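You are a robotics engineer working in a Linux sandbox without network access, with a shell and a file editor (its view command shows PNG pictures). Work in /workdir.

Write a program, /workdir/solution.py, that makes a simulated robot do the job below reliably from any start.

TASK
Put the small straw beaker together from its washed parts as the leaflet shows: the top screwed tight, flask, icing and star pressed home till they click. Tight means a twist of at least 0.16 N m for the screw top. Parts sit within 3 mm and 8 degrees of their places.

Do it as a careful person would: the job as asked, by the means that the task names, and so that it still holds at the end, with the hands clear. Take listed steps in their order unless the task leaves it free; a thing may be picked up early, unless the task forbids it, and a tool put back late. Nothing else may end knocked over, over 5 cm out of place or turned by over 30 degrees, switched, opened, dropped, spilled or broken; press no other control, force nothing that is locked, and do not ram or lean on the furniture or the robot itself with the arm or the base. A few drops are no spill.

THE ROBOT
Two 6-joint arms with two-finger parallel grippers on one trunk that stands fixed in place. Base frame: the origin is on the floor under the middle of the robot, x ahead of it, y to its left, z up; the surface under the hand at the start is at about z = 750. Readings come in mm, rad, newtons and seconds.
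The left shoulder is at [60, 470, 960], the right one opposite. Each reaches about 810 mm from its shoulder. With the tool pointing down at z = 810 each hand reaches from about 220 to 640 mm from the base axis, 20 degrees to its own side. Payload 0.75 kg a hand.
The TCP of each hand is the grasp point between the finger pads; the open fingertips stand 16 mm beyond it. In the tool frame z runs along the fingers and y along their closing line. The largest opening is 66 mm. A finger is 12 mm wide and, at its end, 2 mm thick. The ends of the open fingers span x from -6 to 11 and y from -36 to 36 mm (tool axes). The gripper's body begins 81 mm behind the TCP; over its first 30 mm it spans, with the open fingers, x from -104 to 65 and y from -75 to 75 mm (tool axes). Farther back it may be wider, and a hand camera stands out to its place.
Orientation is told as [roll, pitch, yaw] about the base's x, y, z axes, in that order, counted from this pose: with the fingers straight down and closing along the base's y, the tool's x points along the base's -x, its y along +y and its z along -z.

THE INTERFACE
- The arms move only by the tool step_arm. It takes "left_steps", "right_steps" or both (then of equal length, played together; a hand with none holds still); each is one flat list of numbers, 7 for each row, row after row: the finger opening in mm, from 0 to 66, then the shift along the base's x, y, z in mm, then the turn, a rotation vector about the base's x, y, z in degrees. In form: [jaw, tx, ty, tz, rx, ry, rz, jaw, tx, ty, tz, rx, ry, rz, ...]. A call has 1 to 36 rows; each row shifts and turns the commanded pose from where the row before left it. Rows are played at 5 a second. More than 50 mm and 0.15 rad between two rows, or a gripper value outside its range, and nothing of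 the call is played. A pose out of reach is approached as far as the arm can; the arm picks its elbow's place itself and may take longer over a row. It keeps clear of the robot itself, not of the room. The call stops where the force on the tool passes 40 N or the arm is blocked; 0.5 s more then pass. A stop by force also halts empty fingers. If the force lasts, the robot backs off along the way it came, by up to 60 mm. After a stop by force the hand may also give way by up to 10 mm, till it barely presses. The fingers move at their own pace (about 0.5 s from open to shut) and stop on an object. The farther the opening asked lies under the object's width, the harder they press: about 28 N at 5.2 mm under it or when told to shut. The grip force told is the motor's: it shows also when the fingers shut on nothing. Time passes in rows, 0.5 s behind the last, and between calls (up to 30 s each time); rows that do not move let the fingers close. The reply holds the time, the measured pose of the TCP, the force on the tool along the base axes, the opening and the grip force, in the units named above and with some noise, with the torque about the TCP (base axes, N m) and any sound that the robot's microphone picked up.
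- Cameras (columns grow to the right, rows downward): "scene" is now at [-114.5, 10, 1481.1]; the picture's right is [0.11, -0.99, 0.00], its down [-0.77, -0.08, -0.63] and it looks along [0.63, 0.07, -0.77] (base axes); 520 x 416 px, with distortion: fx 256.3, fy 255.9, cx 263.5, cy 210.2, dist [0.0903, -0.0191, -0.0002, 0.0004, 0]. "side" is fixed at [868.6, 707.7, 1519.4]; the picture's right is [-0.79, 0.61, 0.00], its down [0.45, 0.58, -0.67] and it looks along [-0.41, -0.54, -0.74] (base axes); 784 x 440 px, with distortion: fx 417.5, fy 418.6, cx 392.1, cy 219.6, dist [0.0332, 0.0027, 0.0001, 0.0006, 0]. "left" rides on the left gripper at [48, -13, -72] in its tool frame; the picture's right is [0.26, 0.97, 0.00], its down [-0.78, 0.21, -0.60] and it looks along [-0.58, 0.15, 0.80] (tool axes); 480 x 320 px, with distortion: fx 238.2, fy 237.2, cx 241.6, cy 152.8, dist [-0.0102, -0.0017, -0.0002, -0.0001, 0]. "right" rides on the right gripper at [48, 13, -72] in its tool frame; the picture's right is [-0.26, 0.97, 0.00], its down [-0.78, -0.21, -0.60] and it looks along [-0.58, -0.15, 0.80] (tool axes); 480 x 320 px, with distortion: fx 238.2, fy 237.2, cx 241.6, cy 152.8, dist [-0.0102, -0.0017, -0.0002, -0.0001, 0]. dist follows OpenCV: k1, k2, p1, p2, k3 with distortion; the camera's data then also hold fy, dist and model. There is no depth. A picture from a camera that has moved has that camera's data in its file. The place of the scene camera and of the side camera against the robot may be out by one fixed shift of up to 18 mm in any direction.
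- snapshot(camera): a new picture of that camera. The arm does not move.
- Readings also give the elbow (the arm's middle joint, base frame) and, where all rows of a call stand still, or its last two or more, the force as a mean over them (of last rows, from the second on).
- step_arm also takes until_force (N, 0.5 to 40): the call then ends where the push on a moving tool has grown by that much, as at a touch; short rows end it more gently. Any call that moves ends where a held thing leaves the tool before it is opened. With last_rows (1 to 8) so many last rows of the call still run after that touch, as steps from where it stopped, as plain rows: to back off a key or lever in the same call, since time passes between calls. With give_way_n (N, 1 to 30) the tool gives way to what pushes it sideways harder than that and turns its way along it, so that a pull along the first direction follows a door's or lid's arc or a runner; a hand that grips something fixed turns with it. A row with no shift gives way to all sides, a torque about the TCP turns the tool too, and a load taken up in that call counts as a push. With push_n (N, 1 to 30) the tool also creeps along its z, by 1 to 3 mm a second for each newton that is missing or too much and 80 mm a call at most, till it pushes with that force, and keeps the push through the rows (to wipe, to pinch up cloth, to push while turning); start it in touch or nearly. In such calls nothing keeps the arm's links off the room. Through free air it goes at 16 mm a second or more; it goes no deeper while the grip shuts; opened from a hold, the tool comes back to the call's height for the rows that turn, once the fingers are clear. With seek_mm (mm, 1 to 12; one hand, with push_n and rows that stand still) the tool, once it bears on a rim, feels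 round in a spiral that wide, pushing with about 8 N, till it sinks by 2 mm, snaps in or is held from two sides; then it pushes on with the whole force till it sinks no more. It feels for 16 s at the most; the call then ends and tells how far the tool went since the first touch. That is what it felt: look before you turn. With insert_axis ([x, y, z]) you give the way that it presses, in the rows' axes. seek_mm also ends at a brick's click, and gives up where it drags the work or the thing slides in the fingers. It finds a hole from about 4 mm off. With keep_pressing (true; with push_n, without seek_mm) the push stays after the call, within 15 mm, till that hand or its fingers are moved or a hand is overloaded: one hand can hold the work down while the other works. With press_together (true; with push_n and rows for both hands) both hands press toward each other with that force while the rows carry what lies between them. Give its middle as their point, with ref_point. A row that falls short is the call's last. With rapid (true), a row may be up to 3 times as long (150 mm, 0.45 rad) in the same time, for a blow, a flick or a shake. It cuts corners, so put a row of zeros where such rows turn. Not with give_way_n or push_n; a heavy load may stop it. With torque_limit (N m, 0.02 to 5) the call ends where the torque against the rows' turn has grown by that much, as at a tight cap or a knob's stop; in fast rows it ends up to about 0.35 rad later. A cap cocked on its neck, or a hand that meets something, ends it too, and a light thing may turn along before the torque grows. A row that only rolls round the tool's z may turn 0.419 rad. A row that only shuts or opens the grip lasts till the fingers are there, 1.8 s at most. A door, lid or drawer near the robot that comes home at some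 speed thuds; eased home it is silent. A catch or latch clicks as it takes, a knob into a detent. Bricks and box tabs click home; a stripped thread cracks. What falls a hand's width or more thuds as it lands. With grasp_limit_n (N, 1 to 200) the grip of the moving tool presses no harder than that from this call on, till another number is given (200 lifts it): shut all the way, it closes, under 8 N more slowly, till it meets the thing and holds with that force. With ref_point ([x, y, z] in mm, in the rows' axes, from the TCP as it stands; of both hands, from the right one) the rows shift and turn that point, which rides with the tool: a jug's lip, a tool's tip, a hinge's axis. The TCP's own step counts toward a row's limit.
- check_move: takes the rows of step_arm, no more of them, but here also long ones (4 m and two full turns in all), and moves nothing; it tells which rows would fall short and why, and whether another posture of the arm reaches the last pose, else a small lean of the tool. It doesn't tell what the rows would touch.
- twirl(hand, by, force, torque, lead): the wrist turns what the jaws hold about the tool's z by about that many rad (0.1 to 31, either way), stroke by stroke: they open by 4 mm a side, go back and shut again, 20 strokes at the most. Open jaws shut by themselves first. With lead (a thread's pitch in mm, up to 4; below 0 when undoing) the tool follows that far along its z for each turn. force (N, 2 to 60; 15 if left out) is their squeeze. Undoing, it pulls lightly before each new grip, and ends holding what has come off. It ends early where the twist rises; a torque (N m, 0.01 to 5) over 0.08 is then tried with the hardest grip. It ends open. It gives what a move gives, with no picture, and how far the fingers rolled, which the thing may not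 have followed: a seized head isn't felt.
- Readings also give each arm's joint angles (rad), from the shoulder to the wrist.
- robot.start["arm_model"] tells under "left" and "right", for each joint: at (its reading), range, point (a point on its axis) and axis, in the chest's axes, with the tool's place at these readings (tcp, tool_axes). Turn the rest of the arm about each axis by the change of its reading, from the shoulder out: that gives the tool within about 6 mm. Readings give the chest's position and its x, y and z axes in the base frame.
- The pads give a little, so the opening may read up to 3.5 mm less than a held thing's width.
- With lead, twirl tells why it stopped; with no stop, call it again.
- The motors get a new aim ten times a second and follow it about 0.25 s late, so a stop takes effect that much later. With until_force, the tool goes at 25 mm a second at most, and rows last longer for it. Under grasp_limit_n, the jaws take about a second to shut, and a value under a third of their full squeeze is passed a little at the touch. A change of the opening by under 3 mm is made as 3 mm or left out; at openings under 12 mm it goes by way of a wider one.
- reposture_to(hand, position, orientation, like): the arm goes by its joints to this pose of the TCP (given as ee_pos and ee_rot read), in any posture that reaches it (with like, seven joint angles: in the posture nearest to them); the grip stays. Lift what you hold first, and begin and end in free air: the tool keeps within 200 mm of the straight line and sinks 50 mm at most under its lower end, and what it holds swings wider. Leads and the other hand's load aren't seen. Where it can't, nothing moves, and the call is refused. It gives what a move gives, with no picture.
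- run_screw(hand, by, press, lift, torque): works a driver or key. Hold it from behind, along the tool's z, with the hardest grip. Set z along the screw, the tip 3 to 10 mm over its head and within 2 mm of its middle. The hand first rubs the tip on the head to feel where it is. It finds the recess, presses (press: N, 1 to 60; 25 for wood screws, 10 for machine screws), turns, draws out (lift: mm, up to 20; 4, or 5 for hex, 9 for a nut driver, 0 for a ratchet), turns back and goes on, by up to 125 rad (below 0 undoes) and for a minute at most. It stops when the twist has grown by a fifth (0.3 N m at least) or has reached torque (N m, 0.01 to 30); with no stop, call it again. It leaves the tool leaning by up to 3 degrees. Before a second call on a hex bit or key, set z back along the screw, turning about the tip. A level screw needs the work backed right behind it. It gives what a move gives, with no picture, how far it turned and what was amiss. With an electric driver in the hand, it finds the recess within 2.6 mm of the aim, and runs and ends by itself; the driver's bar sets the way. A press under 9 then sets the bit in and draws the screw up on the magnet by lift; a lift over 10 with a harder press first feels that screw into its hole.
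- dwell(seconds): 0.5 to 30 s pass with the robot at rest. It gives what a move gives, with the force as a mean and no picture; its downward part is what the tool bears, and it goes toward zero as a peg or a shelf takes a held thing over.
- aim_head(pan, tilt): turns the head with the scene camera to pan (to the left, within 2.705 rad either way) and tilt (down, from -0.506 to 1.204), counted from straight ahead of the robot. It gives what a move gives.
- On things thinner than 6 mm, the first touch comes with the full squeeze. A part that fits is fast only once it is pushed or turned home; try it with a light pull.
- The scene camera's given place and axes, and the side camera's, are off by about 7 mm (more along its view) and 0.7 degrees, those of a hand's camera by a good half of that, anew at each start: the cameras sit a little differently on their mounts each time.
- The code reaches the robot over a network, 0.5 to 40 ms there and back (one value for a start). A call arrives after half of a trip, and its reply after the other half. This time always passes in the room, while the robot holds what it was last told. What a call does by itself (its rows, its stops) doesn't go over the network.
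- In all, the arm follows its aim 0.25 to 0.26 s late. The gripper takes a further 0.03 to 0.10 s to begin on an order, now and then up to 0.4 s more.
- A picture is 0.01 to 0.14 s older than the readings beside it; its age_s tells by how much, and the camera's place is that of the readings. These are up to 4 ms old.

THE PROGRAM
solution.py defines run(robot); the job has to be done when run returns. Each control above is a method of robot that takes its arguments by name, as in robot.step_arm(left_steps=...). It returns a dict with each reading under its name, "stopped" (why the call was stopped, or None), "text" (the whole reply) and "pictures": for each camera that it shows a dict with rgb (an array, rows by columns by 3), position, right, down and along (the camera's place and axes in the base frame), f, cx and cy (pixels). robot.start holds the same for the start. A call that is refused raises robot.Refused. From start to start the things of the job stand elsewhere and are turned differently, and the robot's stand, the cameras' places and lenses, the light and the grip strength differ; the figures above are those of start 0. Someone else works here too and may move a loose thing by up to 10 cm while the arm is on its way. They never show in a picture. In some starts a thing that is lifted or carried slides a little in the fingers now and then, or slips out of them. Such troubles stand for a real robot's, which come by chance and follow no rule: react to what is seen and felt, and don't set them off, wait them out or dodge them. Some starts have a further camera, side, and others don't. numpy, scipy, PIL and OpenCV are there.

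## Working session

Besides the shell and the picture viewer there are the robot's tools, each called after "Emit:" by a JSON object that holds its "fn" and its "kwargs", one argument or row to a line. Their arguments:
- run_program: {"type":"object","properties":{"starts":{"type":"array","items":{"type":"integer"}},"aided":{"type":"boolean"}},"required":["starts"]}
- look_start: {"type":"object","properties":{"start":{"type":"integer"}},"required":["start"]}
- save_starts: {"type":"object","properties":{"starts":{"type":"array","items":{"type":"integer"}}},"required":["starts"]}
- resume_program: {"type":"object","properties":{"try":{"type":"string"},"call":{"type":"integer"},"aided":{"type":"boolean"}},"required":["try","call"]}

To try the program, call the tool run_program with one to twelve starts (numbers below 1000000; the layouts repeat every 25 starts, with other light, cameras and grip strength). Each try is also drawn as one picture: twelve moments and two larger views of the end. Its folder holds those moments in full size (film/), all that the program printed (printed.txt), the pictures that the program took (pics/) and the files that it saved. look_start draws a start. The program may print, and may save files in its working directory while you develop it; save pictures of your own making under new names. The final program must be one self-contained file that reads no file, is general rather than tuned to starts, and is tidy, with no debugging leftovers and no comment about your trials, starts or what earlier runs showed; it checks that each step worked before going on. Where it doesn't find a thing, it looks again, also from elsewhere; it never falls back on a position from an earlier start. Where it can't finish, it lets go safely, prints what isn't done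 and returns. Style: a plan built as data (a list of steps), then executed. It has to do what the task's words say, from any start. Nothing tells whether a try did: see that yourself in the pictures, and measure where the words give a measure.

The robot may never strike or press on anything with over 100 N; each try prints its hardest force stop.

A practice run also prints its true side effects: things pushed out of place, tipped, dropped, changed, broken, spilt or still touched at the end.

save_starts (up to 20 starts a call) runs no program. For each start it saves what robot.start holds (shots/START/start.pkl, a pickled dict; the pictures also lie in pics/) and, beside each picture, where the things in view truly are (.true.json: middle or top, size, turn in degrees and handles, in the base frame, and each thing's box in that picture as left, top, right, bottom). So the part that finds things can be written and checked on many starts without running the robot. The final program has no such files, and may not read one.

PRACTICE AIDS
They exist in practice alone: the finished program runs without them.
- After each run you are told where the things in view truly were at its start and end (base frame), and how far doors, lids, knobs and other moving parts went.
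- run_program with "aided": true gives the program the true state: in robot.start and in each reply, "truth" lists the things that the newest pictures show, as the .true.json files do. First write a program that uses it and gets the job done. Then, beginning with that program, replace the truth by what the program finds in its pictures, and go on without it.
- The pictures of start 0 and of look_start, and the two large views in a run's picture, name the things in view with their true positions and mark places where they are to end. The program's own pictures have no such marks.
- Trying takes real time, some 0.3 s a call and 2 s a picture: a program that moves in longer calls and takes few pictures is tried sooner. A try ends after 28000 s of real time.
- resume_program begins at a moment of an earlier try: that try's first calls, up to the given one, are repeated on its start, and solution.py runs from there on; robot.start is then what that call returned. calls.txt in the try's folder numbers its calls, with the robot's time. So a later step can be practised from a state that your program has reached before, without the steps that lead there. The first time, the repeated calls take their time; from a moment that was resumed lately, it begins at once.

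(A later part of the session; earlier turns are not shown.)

```bash
cd /workdir; sed -n 361,701p src/g_job.py
```

```text
    def close_on(self, arm, tool, move):
        """Goes the last stretch to a grasp and shuts the fingers."""
        grip, way = move.hold.grip, way_in(tool)
        arm.jaw = move.opening
        arm.glide(backed_off(tool, grip.depth + 14), way, grip.pad, within=0.9)
        if arm.glide(tool, way, grip.pad, within=1.2, pace=6) > 3:
            raise Setback("the fingers met something on their way")
        arm.set_jaw(0, grip.squeeze)
        note(f" shut {arm.posture.width} force {self.rig.reading[arm.hand + '_gripper_force']} at {arm.miss(tool, grip.pad, way)[:2]}")  #dbg
        if abs(arm.posture.width - grip.width) > 6 or arm.posture.width < 0.8:
            raise Setback("the fingers missed")

    def pinch(self, arm, tool, move):
        """Takes the seal by the top of its wall: the inner fingertip slides off the peg's edge into the gap."""
        pad = move.hold.grip.pad
        arm.jaw = 13
        arm.glide(shifted(tool, 4 * Z), -Z, pad, within=0.7)
        on_peg = arm.glide(shifted(tool, -4.7 * Z), -Z, pad, within=1, pace=2.5, feel=4)
        arm.set_jaw(5)
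        for depth in (2, 1.5) if on_peg or self.things["seal"].centre[2] > TABLE + 16 else (1,):
            arm.nudge(pad, -depth * Z)
        arm.set_jaw(0)
        note(f" pinched {arm.posture.width} at {arm.miss(tool, pad, -Z)[:2]}")  #dbg
        if not 1 < arm.posture.width < 6:
            raise Setback("the fingers missed")

    def pick(self, step):
        """Takes up the step's part, or one that is in its way; gives the move."""
        move, tool = self.approach(step)
        arm, part = move.arm, move.part
        (self.pinch if part.name == "seal" else self.close_on)(arm, tool, move)
        arm.held, arm.hold = Body(part, inverse(arm.pose) @ tool @ move.hold.pose, HELD, arm.hand), move.hold
        del self.things[part.name]
        self.lift(arm)
        self.rig.clicks = self.presses = 0
        self.look_in_hand(arm)
        return move

    def lift(self, arm):
        """Raises the held part straight up till it is off whatever it stands on or in."""
        own, others = apply(arm.held_pose, arm.held.part.cloud), Room(self.clouds()).points
        within = cKDTree(own[:, :2]).query(others[:, :2], distance_upper_bound=8)[0] < 8
        height = np.clip(others[within, 2].max(initial=0) - own[:, 2].min() + 9, 14, 130)
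        arm.glide(shifted(arm.pose, height * Z), Z, arm.hold.grip.pad, within=4, pace=10, feel=18)
        arm.follow([arm.raised(arm.aim, 30)], pace=15, rest=1)

    def choose_place(self, arm, places, rise):
        hold = Hold(arm.hold.grip, arm.held.pose)
        return best_place(arm, arm.held.part, hold, places, rise, Room(self.clouds()), -2)[1]

    def set_down(self, arm, places=()):
        """Puts what the hand holds on the table: in the best of the places, or else anywhere free."""
        place = self.choose_place(arm, places, 30)
        if place is None:
            place = self.choose_place(arm, [(0, pose) for pose in self.spare_poses(arm.held.part)], 30)
        if place is None:
            raise Setback(f"the {arm.held.part.name} cannot be laid down as it is held")
        self.travel(arm, arm.solve(shifted(place, 45 * Z) @ inverse(arm.held.pose)))
        self.look_in_hand(arm)
        arm.glide(shifted(place, -1.5 * Z) @ inverse(arm.held.pose), -Z, arm.hold.grip.pad, within=3, pace=12, feel=5)
        self.let_go(arm)

    def let_go(self, arm, slides=0.0):
        """Opens the fingers where the part is and backs away from it."""
        body = Body(arm.held.part, shifted(arm.held_pose, -slides * Z))
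        self.things[body.part.name], arm.held = body, None
        extras = (5,) if arm.hold.grip.corner else (5, 8, 14, 24)
        arm.set_jaw(best_opening(arm, arm.joints, arm.hold.grip.width, Room(self.clouds()), extras)[0])
        arm.back_away()

    def line_up(self, arm, step):
        """Measures the held part and the beaker together, from two sides with the free hand's camera."""
        onto = self.things[step.onto].pose
        lowered = arm.cloud() - (arm.held_pose[2, 3] - onto[2, 3] - step.seat - step.slides) * Z
        views = self.look_at(self.other(arm), apply(onto, step.gate * Z) + 8 * Z, 26, keep_clear=[lowered])
        views.append(self.rig.view(arm.hand))
        before, held = dict(self.things), arm.held
        seen = self.measure_beaker(views)
        if seen[step.part] < 0.55:
            arm.held = held
            self.look_in_hand(arm)
            seen = self.measure_beaker(views)
        if seen["beaker"] < 0.45:
            self.things = before
            self.find_beaker()
            raise Setback("the beaker was not where it had been")
        if seen[step.part] < 0.4:
            self.set_down(arm)
            raise Setback(f"the {step.part} could not be made out in the fingers")

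    def insert(self, arm, step):
        """Brings the held part over the beaker and lowers it to its seat; gives the tool's pose for that."""
        places, rise = self.places(step)
        place = self.choose_place(arm, places, rise)
        if place is None:
            self.set_down(arm, self.stopovers(step.part, places, rise))
            raise Setback(f"the {step.part} sat too badly in the fingers")
        self.travel(arm, arm.solve(shifted(place, (rise + 14) * Z) @ inverse(arm.held.pose)))
        arm.glide(shifted(place, rise * Z) @ inverse(arm.held.pose), -Z, arm.held.pose[:3, 3], within=2)
        for attempt in range(4):
            self.line_up(arm, step)
            places, rise = self.places(step)
            place = min((pose for _, pose in places), key=lambda pose: angle_between(pose[:3, 0], place[:3, 0]))
            if not step.in_line:
                place = frame(place[:3, 3], swing(arm.held_pose[:3, 2], Z) @ arm.held_pose[:3, :3])
            foot, travel = arm.held.pose[:3, 3], step.gate - step.seat - step.slides
            seated = place @ inverse(arm.held.pose)
            arm.glide(shifted(seated, (travel + 3) * Z), -Z, foot, within=0.4, pace=10)
            left = arm.glide(shifted(seated, max(travel - 4, 0) * Z), -Z, foot, within=0.7 if step.slides else 1.5, pace=2, feel=5)
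            if left == 0 and (step.finish == "screw" or not step.slides):
                arm.glide(shifted(seated, -1 * Z), -Z, foot, within=2.5, pace=10, feel=6)
            left = arm.miss(seated, foot, -Z)[0]
            note(f" {step.part} attempt {attempt}: {left:.1f} of {travel:.1f} left; {arm.miss(seated, foot, -Z)[1].round(1)}")  #dbg
            peek(self, self.other(arm).hand, 'in')  #dbg
            if left < max(min(travel - 2.5, 6), 2):
                return seated
            arm.glide(shifted(seated, (rise + 10) * Z), Z, foot, within=3, pace=8, feel=20)
            arm.glide(shifted(seated, rise * Z), -Z, foot, within=2)
        self.set_down(arm)
        raise Setback(f"the {step.part} did not go onto the {step.onto}")

    def put_on(self, step):
        """Gets the step's part from wherever it is into its place, and lets go of it."""
        arm = next((arm for arm in self.arms if arm.held), None)
        if arm and arm.held.part.name != step.part:
            self.set_down(arm)
        for _ in range(4):
            if not (arm and arm.held):
                move = self.pick(step)
                arm = move.arm
                if move.stopovers:
                    self.set_down(arm, move.stopovers)
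        if arm.held is None:
            raise Setback(f"the {step.part} still lies badly")
        if step.onto is None:
            self.set_down(arm, self.places(step)[0])
            return self.inspect(step, [self.rig.view(arm.hand)])
        seated = self.insert(arm, step)
        if step.finish == "click":
            arm.press(seated, arm.held.pose[:3, 3], 26)
        self.let_go(arm, step.slides if step.finish != "screw" else 0)
        return self.inspect(step, [self.rig.view(hand) for hand in HANDS])

    # ---- checking and finishing

    def misfit(self, step):
        """How far the part is over its seat and off its axis, and by how many degrees it leans and is turned."""
        own = self.things[step.part].pose
        onto = self.things[step.onto].pose if step.onto else frame(own[:3, 3] * [1, 1, 0] + TABLE * Z)
        pose = inverse(onto) @ own
        turned = wrap(heading(own[:, 0]) - heading(self.things["collar"].pose[:, 0]), np.pi) if step.in_line else 0
        return pose[2, 3] - step.seat, np.hypot(*pose[:2, 3]), angle_between(pose[:3, 2], Z) / DEG, abs(turned) / DEG

    def threaded(self, step):
        """Whether the part is on the beaker's axis, if perhaps not yet all the way down."""
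        if step.part not in self.things:
            return False
        high, off, lean, turned = self.misfit(step)
        if step.onto is None:
            spots, own = self.building_spots(), self.things[step.part].pose[:3, 3]
            return lean < 5 and any(cost < spots[0][0] + 0.5 and np.linalg.norm(spot - own) < 14 for cost, spot in spots)
        return -4 < high < step.gate - step.seat + 2 and off < 4 and lean < 14 and (turned < 5 or self.rig.clicks > 0)

    def seated(self, step):
        high, off, lean, _ = self.misfit(step)
        return self.threaded(step) and high < (1.3 if step.finish == "square" else 2.0) and off < 2.6 and lean < 5

    def inspect(self, step, views=()):
        """Measures where the step's part is on the beaker; looks closer and longer if it is not plainly seated."""
        before = dict(self.things)
        if views:
            seen = self.measure_beaker(views, step.part)
            note(f"misfit {step.part} {np.round(self.misfit(step), 1)}")  #dbg
            if seen[step.part] > 0.6 and (self.seated(step) or step.finish == "screw" and self.threaded(step)):
                return
        self.things = dict(before)
        pose = before[step.part].pose
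        point = apply(pose, PARTS[step.part].mesh.vertices[:, 2].max() * Z)
        views, tried = self.look_at(self.nearest_free_arm(point), point, 26), []
        seat = apply(before[step.onto].pose, step.seat * Z) if step.onto else pose[:3, 3]
        for high in np.arange(0, step.gate - step.seat + 6, 8):
            self.things = {**before, step.part: Body(PARTS[step.part], frame(seat + high * Z, turn(heading(pose[:, 0]) * Z)))}
            tried.append((self.measure_beaker(views, step.part)[step.part], self.things))
            if tried[-1][0] > 0.7:
                break
        agreed, self.things = max(tried, key=lambda entry: entry[0])
        note(f"misfit {step.part} {np.round(self.misfit(step), 1)} closer look {agreed:.2f}")  #dbg
        if agreed < 0.4:
            self.lose(step.part)
            raise Setback(f"the {step.part} is not seen on the beaker")

    def press_home(self, step):
        """Presses the part down with the fingertips, set on it either side of its axis."""
        body = self.things[step.part]
        crown = body.part.crown
        move = best_grasp(self.arms, body, [crown], self.clouds(step.part))
        if move is None:
            raise Setback(f"no hand can press on the {step.part}")
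        arm, upright = move.arm, frame(rotation=swing(body.pose[:3, 2], Z) @ body.pose[:3, :3])
        arm.jaw = OPEN
        self.travel(arm, arm.solve(shifted(body.pose @ inverse(move.hold.pose), 45 * Z)))
        self.measure_beaker([self.rig.view(hand) for hand in HANDS], step.part)
        tool = shifted(upright, self.things[step.part].pose[:3, 3]) @ inverse(move.hold.pose)
        seated = shifted(tool, -(self.misfit(step)[0] + 3) * Z)
        arm.jaw = crown.width
        arm.glide(shifted(tool, 14 * Z), -Z, crown.pad, within=1)
        arm.glide(shifted(seated, -2 * Z), -Z, crown.pad, within=1.2, pace=5)
        arm.press(seated, crown.pad, 30 if step.finish == "click" else 5)
        self.presses += 1
        arm.glide(shifted(tool, 20 * Z), Z, crown.pad, within=3, pace=8, feel=20)
        arm.jaw = OPEN
        arm.follow([arm.raised(arm.aim, 35)], pace=15, rest=2)

    def square_up(self, step):
        """Shuts the fingers round the seal and the flange under it, one way and across, to centre the one on the other."""
        seat = apply(self.things[step.onto].pose, step.seat * Z)
        arm, first = min(itertools.product(self.arms, np.arange(0, 360, 15) * DEG), key=lambda way: sum(
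            strain(way[0].solve(frame(seat + 40 * Z, tool_rotation(way[1] + across)))) for across in (0, np.pi / 2)))
        for yaw in (first, first + np.pi / 2):
            rotation = tool_rotation(yaw)
            arm.jaw = OPEN
            self.travel(arm, arm.solve(frame(seat + 55 * Z, rotation)))
            self.measure_beaker([self.rig.view(hand) for hand in HANDS], step.part)
            seat = apply(self.things[step.onto].pose, step.seat * Z)
            tool = frame(seat - rotation @ [FINGER_MIDDLE, 0, FINGER_TIP - 3], rotation)
            arm.jaw = 54
            arm.glide(shifted(tool, 12 * Z), -Z, within=1.5)
            arm.glide(tool, -Z, within=1.2, pace=5)
            arm.set_jaw(0, 6)
            peek(self, OTHER[arm.hand], 'sq'); note(f"square {arm.posture.width}")  #dbg
            arm.set_jaw(54)
            arm.back_away()

    def screw(self, step):
        """One hand steadies the flask while the other, upright over the top, twirls it tight."""
        top, flask = self.things[step.part], self.things["flask"]
        options = []
        for turner in self.arms:
            tools = [frame(apply(top.pose, TWIRL_HEIGHT * Z), tool_rotation(yaw * DEG)) for yaw in range(0, 360, 10)]
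            tool = min(tools, key=lambda tool: strain(turner.solve(tool)))
            if strain(turner.solve(shifted(tool, 50 * Z))) < np.inf:
                sweep = [turner.cloud(turner.solve(tool) + roll * np.eye(6)[5]) for roll in np.linspace(-3, 3, 9)]
                move = best_grasp([self.other(turner)], flask, STEADYING, [*self.clouds("flask"), *sweep])
                if move:
                    options.append((move.cost + strain(turner.solve(tool)), turner, tool, move))
        if not options:
            raise Setback("the hands cannot get at the top and the flask together")
        _, turner, tool, move = min(options, key=lambda option: option[0])
        holder = move.arm
        note(f"screw {turner.hand} holder cost {move.cost:.1f} z {(flask.pose @ inverse(move.hold.pose))[:3, 2].round(2)} open {move.opening}")  #dbg
        turner.jaw = holder.jaw = OPEN
        self.travel(holder, holder.solve(backed_off(flask.pose @ inverse(move.hold.pose), 70)))
        holder.steadying = True
        self.travel(turner, turner.solve(shifted(tool, 50 * Z)))
        self.measure_beaker([self.rig.view(hand) for hand in HANDS], step.part)
        self.close_on(holder, steadied(self.things["flask"], flask.pose) @ inverse(move.hold.pose), move)
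        self.measure_beaker([self.rig.view(hand) for hand in HANDS], step.part)
        tool = frame(apply(self.things[step.part].pose, TWIRL_HEIGHT * Z), tool[:3, :3])
        turner.glide(shifted(tool, 20 * Z), -Z, within=0.8)
        turner.glide(tool, -Z, within=0.8, pace=6)
        for _ in range(5):
            reply = self.rig.call("twirl", hand=turner.hand, by=6.0, force=20, torque=0.3, lead=3)
            note(f"twirled {reply['stopped']} w {turner.posture.width} {turner.miss(tool, np.zeros(3), -Z)} F {turner.force} {holder.force} q {np.degrees(turner.joints).round()} T {reply[turner.hand + '_wrist_torque']}")  #dbg
            self.tight = "rose to the torque" in f"{reply['stopped']} {reply['text']}"
            if self.tight or reply["stopped"]:
                break
        turner.aim = turner.joints
        turner.set_jaw(OPEN)
        turner.back_away()
        turner.settle()
        holder.set_jaw(OPEN)
        holder.steadying = False
        holder.back_away()

    def done(self, step):
        finished = {"click": self.rig.clicks > 0 or self.presses > 2, "screw": self.tight}
        return self.seated(step) and finished.get(step.finish, True)

    def carry_out(self, step):
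        """One go at a step, from wherever its part is now; ends with the part checked in its place."""
        if not self.threaded(step):
            self.put_on(step)
        if self.threaded(step) and not self.done(step) and step.onto:
            {"screw": self.screw, "square": self.square_up}.get(step.finish, self.press_home)(step)
            self.inspect(step, [self.rig.view(hand) for hand in HANDS])
        if not self.done(step):
            raise Setback(f"the {step.part} is not home")
        self.built[step.part] = self.built.get(step.onto, 0) + step.seat

    def recover(self, setback):
        """Gets the hands out of whatever they were in the middle of."""
        for arm in self.arms:
            arm.steadying = False
            if arm.held and (isinstance(setback, Slip) and setback.arm is arm or arm.posture.width < 0.8):
                self.last_seen[arm.held.part.name] = apply(arm.held_pose, arm.held.part.mesh.centre)
                arm.held = None
        for arm in sorted(self.arms, key=lambda arm: arm.pose[2, 2]):
            if Room(self.clouds()).gap(arm, arm.joints, arm.posture.width, arm.load) < 15:
                if arm.held:
                    self.lift(arm)
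                else:
                    arm.set_jaw(min(arm.posture.width + 12, OPEN))
                    arm.back_away()
            arm.settle()

    def achieve(self, step):
        """Takes the step, again if need be; tells whether it was done."""
        for _ in range(ATTEMPTS):
            try:
                if self.setback:
                    setback, self.setback = self.setback, None
                    self.recover(setback)
                self.carry_out(step)
                return True
            except Setback as setback:
                print(f"{step.part}: {setback}")
                note(f"SETBACK {step.part}: {setback}"); save_state(self, f"setback{DBG['calls']}")  #dbg
                self.setback = setback
        return False

    def withdraw(self):
        """Lays down whatever is still held and takes the hands away."""
        for arm in self.arms:
            try:
                if arm.held:
                    self.set_down(arm)
                arm.jaw = arm.jaw if arm.held else OPEN
                self.park(arm)
            except Setback as setback:
                print(f"the {arm.hand} hand stays where it is: {setback}")


def run(robot):
    job = Job(robot)
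    job.survey()
    for step in PLAN:
        if not job.achieve(step):
            break
    job.withdraw()
    missing = [step.part for step in PLAN if step.part not in job.built]
    print("Not done: " + ", ".join(missing) if missing else "The beaker is put together.")
```

```bash
cd /workdir; cat dev/build.py dev/hooks.py dev/run_dev.py dev/n.sh dev/m.sh dev/ed.py dev/pt.sh dev/plantest.py dev/x_hull.py dev/off.py
```

```text
import sys,glob,re
src=''.join(open(f).read() for f in sorted(glob.glob('/workdir/src/*.py')))
if sys.argv[1:2]==['final']:
    src=''.join(l for l in src.splitlines(True) if '#dbg' not in l)
else:
    stop=sys.argv[1] if len(sys.argv)>1 else 'None'; res=repr('/workdir/runs/'+sys.argv[2]) if len(sys.argv)>2 and sys.argv[2]!='-' else 'None'
    src+=open('/workdir/dev/hooks.py').read()+f'STOP={stop}\nRESUME={res}\n'+open('/workdir/dev/run_dev.py').read()
    if len(sys.argv)>3: src+=open(sys.argv[3]).read()
open('/workdir/solution.py','w').write(src); compile(src,'s','exec'); print(len(src.splitlines()),'lines')
if len(sys.argv)>2 and sys.argv[2]!='-':
    import pickle; print('resume at call',pickle.load(open('/workdir/runs/'+sys.argv[2],'rb')).get('calls'))


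# ---------------------------------------------------------------- development hooks
import pickle, time, os, traceback
NAMES=dict(boot='boot',band='band',collar='collar',sieve='sieve',seal='seal',straw='straw',loop='loop',flask='flask',top='screw top',icing='icing',star='star',board='board',leaflet='leaflet')
DBG=dict(t=0,views=[],truth={},n=0,notes=None,calls=0,cpu=time.process_time())
def note(text):
    if DBG['notes'] is None: DBG['notes']=open('notes.txt','w')
    DBG['notes'].write(f"{DBG['t']:.0f} {text}\n"); DBG['notes'].flush()
def take_truth(reply):
    for t in reply.get('truth') or []:
        for n in NAMES:
            if NAMES[n] in t['name']: DBG['truth'][n]=t
def log_reply(reply,rig=None,args={}):
    for h,a in rig.arms.items():
        if h+'_steps' in args:
            with open('joints.pkl','ab') as f: pickle.dump((h,reply['t'],a.aim,a.posture.pose,a.joints,a.force,reply[h+'_wrist_torque'],len(args[h+'_steps'])//7),f)
    DBG['t']=reply['t']; DBG['calls']+=1; take_truth(reply)
    for line in reply['text'].split('\n'):
        if not line.startswith(('t:','left_','right_','left joints al','right joints al','chest','head ','stops so')) and line.strip(): note('  >> '+line[:300])
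def log_view(rig,hand,reply):
    take_truth(reply); DBG['calls']+=reply is not rig.robot.start
    P=dict(reply['pictures'][hand]); P['rgb']=cv2.imencode('.png',P['rgb'])[1]
    with open('views.pkl','ab') as f: pickle.dump((hand,P,{k:v for k,v in rig.reading.items() if k not in('pictures','truth')},dict(DBG['truth'])),f)
    DBG['n']+=1
def home_of(n,t):
    c=np.array(t['centre']); yaw=t['yaw']*DEG; R=turn(yaw*Z)
    if n=='leaflet': return frame([*(c-96.5*R[:,1])[:2],750],R)
    if n=='board': return frame([c[0],c[1],750],R)
    if n=='flask' and t['tilt']>45: R=R@turn(np.pi/2*Y)
    else: R=R@turn(t['tilt']*DEG*X)
    return frame(c-R@PARTS[n].mesh.centre,R)
def overlay(view,matches,s=2):
    im=cv2.resize((255*np.clip(view.rgb/255,0,1)**.75).astype(np.uint8)[:,:,::-1],None,fx=s,fy=s,interpolation=cv2.INTER_CUBIC)
    for m in matches:
        if m.view is not view or not len(m.points): continue
        px=view.project(apply(view.sees(m.body),m.points)); r=m.misses()
        for p,w,e,o in zip(px,m.weights,r,m.outer):
            c=((0,255,0) if o else (255,255,0)) if abs(e)<1 and w>.25 else (0,0,255)
            cv2.circle(im,tuple(((p+.5)*s*8-4).astype(int)),7,c,-1,cv2.LINE_AA,3)
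    return im
def describe(job,b):
    P=job.rig.arms[b.hand].pose@b.pose if b.hand else b.pose; t=DBG['truth'].get(b.part.name)
    return f"{b.part.name} at {P[:3,3].round(1)} tilt {angle_between(P[:3,2],Z)/DEG:.1f} d {b.x[:3].round(1)} {(b.x[3:6]/DEG).round(1)} sq {b.x[6]:.2f}"+(f" true-est {(t['centre']-apply(P,b.part.mesh.centre)).round(1)} tilt {t['tilt']}" if t else '')
def sketch(job,views,matches,bodies):
    for k,v in enumerate(views): cv2.imwrite(f"m{DBG['n']:03d}_{k}_{bodies[0].part.name}.jpg",overlay(v,matches))
    for b in [b for b in bodies if b.part.name not in list(job.built)[1:-1]]: note(f"  m{DBG['n']:03d} {support(matches,b):.2f} {describe(job,b)}")
    if len(bodies)>2: note('  parts '+' '.join(f"{b.part.name} {support(matches,b):.2f} {b.x[:3].round(1)}" for b in bodies if b.part.name in list(job.built)[1:]))
def peek(job,hand,tag):
    v=job.rig.view(hand); cv2.imwrite(f"m{DBG['n']:03d}_{tag}.jpg",overlay(v,[]))
    note('  truth '+'; '.join(f"{n} {t['centre']} {t['tilt']}° {t['foot_top_z']}" for n,t in DBG['truth'].items() if n in list(job.built)[-1:]+[a.held.part.name for a in job.arms if a.held]))
def save_state(job,name):
    S=dict(calls=DBG['calls'],clicks=job.rig.clicks,tight=job.tight,last_seen=job.last_seen,built=dict(job.built),things={n:b.pose for n,b in job.things.items()},arms=[(a.calibration.x.copy(),a.calibration.told_mount,a.aim,a.jaw) for a in job.arms],truth=dict(DBG['truth']),held=[a.held and (a.held.part.name,a.held.pose,a.held.x[6],[*a.held.part.grips,*a.held.part.shifting].index(a.hold.grip)) for a in job.arms],reading={k:v for k,v in job.rig.reading.items() if k not in('pictures','truth')})
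    pickle.dump(S,open(f'state_{name}.pkl','wb')); note(f"== {name} call {DBG['calls']} cpu {time.process_time()-DBG['cpu']:.0f}")
def load_job(robot,path):
    S=pickle.load(open(path,'rb')); job=Job.__new__(Job); rig=job.rig=Rig.__new__(Rig); rig.robot,rig.reading,rig.clicks=robot,robot.start,S.get('clicks',0); job.tight,job.presses,job.setback,job.last_seen=S.get('tight',False),0,None,S.get('last_seen',{})
    if 'left_ee_pos' not in rig.reading: rig.reading=robot.dwell(seconds=.5)
    rig.arms={h:Arm(rig,h) for h in HANDS}; job.arms=list(rig.arms.values())
    for a,(x,m,aim,jaw) in zip(job.arms,S['arms']): a.calibration.x[:]=x; a.calibration.told_mount=m; a.aim=aim; a.jaw=jaw; a.slack=np.zeros(6)
    DBG['calls']=S.get('calls',0); job.built={}
    for st in PLAN[:len(S['built'])]: job.built[st.part]=job.built.get(st.onto,0)+st.seat
    pass; job.things={n:Body(PARTS[n],P) for n,P in S['things'].items()}; DBG['truth']=S['truth']
    for a,h in zip(job.arms,S.get('held',())):
        if h: a.held=Body(PARTS[h[0]],h[1],HELD,a.hand,h[2]); a.hold=Hold([*PARTS[h[0]].grips,*PARTS[h[0]].shifting][h[3]],h[1])
    return job

def run(robot):
    try:
        if RESUME: job=load_job(robot,RESUME)
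        else: job=Job(robot); job.survey()
        for step in PLAN[len(job.built):STOP]:
            save_state(job,step.part)
            if not job.achieve(step): break
        save_state(job,'end')
        if STOP is None: job.withdraw()
        print('built',len(job.built),'t',DBG['t'])
    except Exception:
        note(traceback.format_exc()); save_state(job,'fail'); print(traceback.format_exc()[-400:])
#!/bin/bash
# usage: n.sh [run-dir-pattern] [from-line] [count]
d=$(ls -d /workdir/runs/${1:-0}* | tail -1); echo $d; grep -v "glide ahead" $d/notes.txt | grep -v '^ ' | sed 's/np.float64//g; s/array//g; s/  */ /g' | cut -c1-200 | tail -n +${2:-1} | head -${3:-60}
#!/bin/bash
# usage: m.sh cols scale [glob] [run pattern]
d=$(ls -d /workdir/runs/${4:-0}* | tail -1); rm -f /workdir/view/a.png; python /workdir/dev/mont.py /workdir/view/a.png $1 $2 $(eval ls $d/${3:-m*}.jpg)
def sub(f,a,b,n=1):
    f='/workdir/'+f; s=open(f).read(); assert a in s,(f,a); open(f,'w').write(s.replace(a,b) if n==0 else s.replace(a,b,n))
#!/bin/bash
cd /workdir; a=(); b=(); i=0; for s in "$@"; do if ((i%2)); then b+=($s); else a+=($s); fi; i=$((i+1)); done
python dev/plantest.py ${a[@]} > /tmp/a.txt 2>&1 & python dev/plantest.py ${b[@]} > /tmp/b.txt 2>&1; wait; cat /tmp/a.txt /tmp/b.txt | sort -s -n -k1,1
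from truth import *
import sys,time,core
class Fake:
    Refused=RuntimeError
    def __init__(s,n): s.start=pickle.load(open(f'/workdir/shots/{n}/start.pkl','rb'))
def nothing(*a): pass
core.log_view=core.calibrate_mount=core.note=nothing
for n in (map(int,sys.argv[1:]) if sys.argv[1:] else range(25)):
    job=Job(Fake(n)); D=start_truth(n); job.things={k:Body(PARTS[k],home_of(k,t)) for k,t in D.items()}; out=[]; t0=time.time()
    for st in PLAN:
        place=job.places(st)[0][0][1]
        if st.onto is None and job.threaded(st): out.append('boot stays'); place=job.things['boot'].pose
        else:
          try:
            for k in range(4):
                m=job.choose_move(st); G=[*m.part.grips,*m.part.shifting]
                out.append(f"{m.part.name[:3]}:{m.arm.hand[0]}{m.cost:.0f}/{m.hold.lean}"+(f"g{G.index(m.hold.grip)}" if m.hold.grip is not G[0] else '')+('>>' if m.stopovers else ''))
                place=m.place; job.things[m.part.name]=Body(m.part,place)
                if not m.stopovers: break
          except Setback as e: out.append(st.part+':NONE')
        job.things[st.part]=Body(PARTS[st.part],frame(place[:3,3]-st.slides*Z,place[:3,:3])); job.built[st.part]=job.built.get(st.onto,0)+st.seat
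        if PARTS[st.part].crown and not best_grasp(job.arms,job.things[st.part],[PARTS[st.part].crown],job.clouds(st.part)): out.append('NOCROWN')
    print(n,job.things['boot'].pose[:2,3].round(),*out,f'{time.time()-t0:.0f}s',flush=True)

def run(robot):
    job=Job(robot); job.survey(); save_state(job,'boot'); arm=job.arms[0]; job.park(job.arms[1]); rows=[]
    for roll,lean in ((0,0),(0,40),(0,50),(0,60),(0,75),(0,90),(30,70),(45,55),(60,70),(90,45),(90,60),(90,80),(120,60),(135,50),(160,40),(160,60),(-160,50),(-135,50),(-90,60),(-45,55),(-30,70)):
        try:
            R=tool_rotation(15*DEG,lean*DEG)@turn(roll*DEG*Z); arm.jaw=48; n=-R[2]
            model=(hand_corners(48)@n).max(); tool=frame((560,630,TABLE+model),R)
            job.travel(arm,arm.solve(shifted(tool,30*Z))); arm.glide(shifted(tool,10*Z),-Z,within=3)
            left=arm.glide(shifted(tool,-40*Z),-Z,within=4,pace=3,feel=3)
            P=arm.pose; n=-P[2,:3]; rows.append((roll,lean,n,P[2,3]-TABLE)); 
            print(roll,lean,n.round(2),f'height {P[2,3]-TABLE:.1f} model {(hand_corners(48)@n).max():.1f} left {left:.0f}')
            arm.glide(shifted(tool,25*Z),Z,within=6,feel=20)
        except Setback as e: print(roll,lean,e); job.recover(e)
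    pickle.dump(rows,open('hull.pkl','wb'))
from core import *
exec(open('/workdir/dev/hooks.py').read())
def note(t): print(t)
class R: pass
def offline(run,name):
    import glob
    d=sorted(glob.glob(f'/workdir/runs/{run}*'))[-1]
    S=pickle.load(open(f'{d}/state_{name}.pkl','rb')); r=R(); r.start=S.get('reading') or load_views(os.path.basename(d))[-1][2]; r.Refused=Exception
    return load_job(r,f'{d}/state_{name}.pkl')
```

```bash
cd /workdir; python dev/build.py None
```

```text
2185 lines
```

Emit:
{"fn": "run_program", "kwargs": {
  "starts": [101,102,104],
  "aided": true
}}

```text
start 101: the program ran to its end; ended at 1142 s after 739 calls; force stops 0; side effects: none; picture: runs/038_start101/film.png
truly, at the start (base frame, mm): striped boot middle [474.0, 183.0, 767.0], turned -105.0 degrees; grip band middle [501.0, 455.0, 766.0], turned 44.0 degrees; handle collar middle [522.0, -237.0, 786.0], turned 84.0 degrees; fruit sieve middle [603.0, 363.0, 801.0], turned -22.0 degrees; seal ring middle [518.0, 33.0, 774.0], turned -91.0 degrees; straw middle [599.0, -159.0, 828.0], turned -91.0 degrees; carrying loop middle [516.0, -61.0, 774.0], turned -91.0 degrees; small flask middle [677.0, 631.0, 776.0], turned 65.0 degrees; screw top middle [408.0, 279.0, 770.0], turned -79.0 degrees; icing dome middle [385.0, 662.0, 759.0], turned 74.0 degrees; small star cap middle [345.0, 183.0, 757.0], turned -56.0 degrees; drying board middle [556.0, -63.0, 791.0], turned -91.0 degrees
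truly, at the end (base frame, mm): striped boot middle [307.0, -1.0, 767.0], turned -137.0 degrees; grip band middle [308.0, 0.0, 801.0], turned 26.0 degrees; handle collar middle [308.0, -1.0, 837.0], turned 12.0 degrees; fruit sieve middle [308.0, -1.0, 845.0], turned -72.0 degrees; seal ring middle [308.0, -1.0, 894.0], turned -99.0 degrees; straw middle [308.0, -1.0, 875.0], turned -60.0 degrees; carrying loop middle [283.0, -5.0, 902.0], turned -168.0 degrees; small flask middle [307.0, -1.0, 822.0], turned 95.0 degrees; screw top middle [307.0, -1.0, 892.0], turned -142.0 degrees; icing dome middle [385.0, 662.0, 759.0], turned 74.0 degrees; small star cap middle [345.0, 183.0, 757.0], turned -56.0 degrees
boot: the fingers missed
icing: no hand can take the icing to its place
icing: no hand can take the icing to its place
icing: no hand can take the icing to its place
icing: no hand can take the icing to its place
icing: no hand can take the icing to its place
icing: no hand can take the icing to its place
icing: no hand can take the icing to its place
built 9 t 1141.8

start 102: the program ran to its end; ended at 335 s after 81 calls; force stops 0; side effects: none; picture: runs/038_start102/film.png
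truly, at the start (base frame, mm): striped boot middle [506.0, 286.0, 767.0], turned 8.0 degrees; grip band middle [498.0, 465.0, 766.0], turned 176.0 degrees; handle collar middle [583.0, -108.0, 786.0], turned 14.0 degrees; fruit sieve middle [444.0, 390.0, 801.0], turned 8.0 degrees; seal ring middle [464.0, 21.0, 774.0], turned -105.0 degrees; straw middle [498.0, -185.0, 828.0], turned -105.0 degrees; carrying loop middle [440.0, -70.0, 774.0], turned -105.0 degrees; small flask middle [753.0, 549.0, 776.0], turned 22.0 degrees; screw top middle [448.0, 178.0, 770.0], turned -48.0 degrees; icing dome middle [467.0, 566.0, 759.0], turned 109.0 degrees; small star cap middle [521.0, 25.0, 765.0], turned 61.0 degrees; drying board middle [479.0, -81.0, 791.0], turned -105.0 degrees
truly, at the end (base frame, mm): striped boot middle [295.0, -4.0, 767.0], turned -9.0 degrees; grip band middle [498.0, 465.0, 766.0], turned 176.0 degrees; handle collar middle [583.0, -108.0, 786.0], turned 14.0 degrees; fruit sieve middle [444.0, 390.0, 801.0], turned 8.0 degrees; seal ring middle [464.0, 21.0, 774.0], turned -105.0 degrees; straw middle [498.0, -185.0, 828.0], turned -105.0 degrees; carrying loop middle [440.0, -70.0, 774.0], turned -105.0 degrees; small flask middle [753.0, 549.0, 776.0], turned 22.0 degrees; screw top middle [448.0, 178.0, 770.0], turned -48.0 degrees; icing dome middle [467.0, 566.0, 759.0], turned 109.0 degrees; small star cap middle [521.0, 25.0, 765.0], turned 61.0 degrees
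flask: no hand can take the flask to its place
flask: no hand can take the flask to its place
flask: no hand can take the flask to its place
flask: no hand can take the flask to its place
flask: no hand can take the flask to its place
flask: no hand can take the flask to its place
flask: no hand can take the flask to its place
built 1 t 334.5

start 104: the program ran to its end; ended at 853 s after 564 calls; force stops 0; side effects: none; picture: runs/038_start104/film.png
truly, at the start (base frame, mm): striped boot middle [416.0, 204.0, 767.0], turned -57.0 degrees; grip band middle [271.0, 310.0, 766.0], turned -5.0 degrees; handle collar middle [620.0, -186.0, 782.0], turned 87.0 degrees; fruit sieve middle [399.0, 396.0, 801.0], turned 165.0 degrees; seal ring middle [392.0, -51.0, 774.0], turned -91.0 degrees; straw middle [474.0, -242.0, 828.0], turned -91.0 degrees; carrying loop middle [390.0, -145.0, 774.0], turned -91.0 degrees; small flask middle [320.0, 563.0, 776.0], turned 79.0 degrees; screw top middle [308.0, 133.0, 770.0], turned 26.0 degrees; icing dome middle [454.0, 482.0, 759.0], turned 176.0 degrees; small star cap middle [432.0, 65.0, 757.0], turned -24.0 degrees; drying board middle [430.0, -147.0, 791.0], turned -91.0 degrees; leaflet middle [686.0, 237.0, 883.0], turned -88.0 degrees
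truly, at the end (base frame, mm): striped boot middle [295.0, 24.0, 767.0], turned -68.0 degrees; grip band middle [295.0, 24.0, 801.0], turned 24.0 degrees; handle collar middle [295.0, 24.0, 837.0], turned -180.0 degrees; fruit sieve middle [295.0, 24.0, 845.0], turned 112.0 degrees; seal ring middle [392.0, -51.0, 774.0], turned -91.0 degrees; straw middle [474.0, -242.0, 828.0], turned -91.0 degrees; carrying loop middle [390.0, -145.0, 774.0], turned -91.0 degrees; small flask middle [295.0, 24.0, 822.0], turned 48.0 degrees; screw top middle [308.0, 133.0, 770.0], turned 26.0 degrees; icing dome middle [454.0, 482.0, 759.0], turned 176.0 degrees; small star cap middle [432.0, 65.0, 757.0], turned -24.0 degrees; drying board middle [430.0, -147.0, 791.0], turned -91.0 degrees
sieve: the sieve is not found where it was seen
sieve: the sieve is not seen on the beaker
sieve: the left camera finds no place to look from
sieve: the sieve is nowhere to be seen
sieve: the sieve is nowhere to be seen
sieve: the sieve is nowhere to be seen
sieve: the sieve is nowhere to be seen
built 4 t 853.0
```

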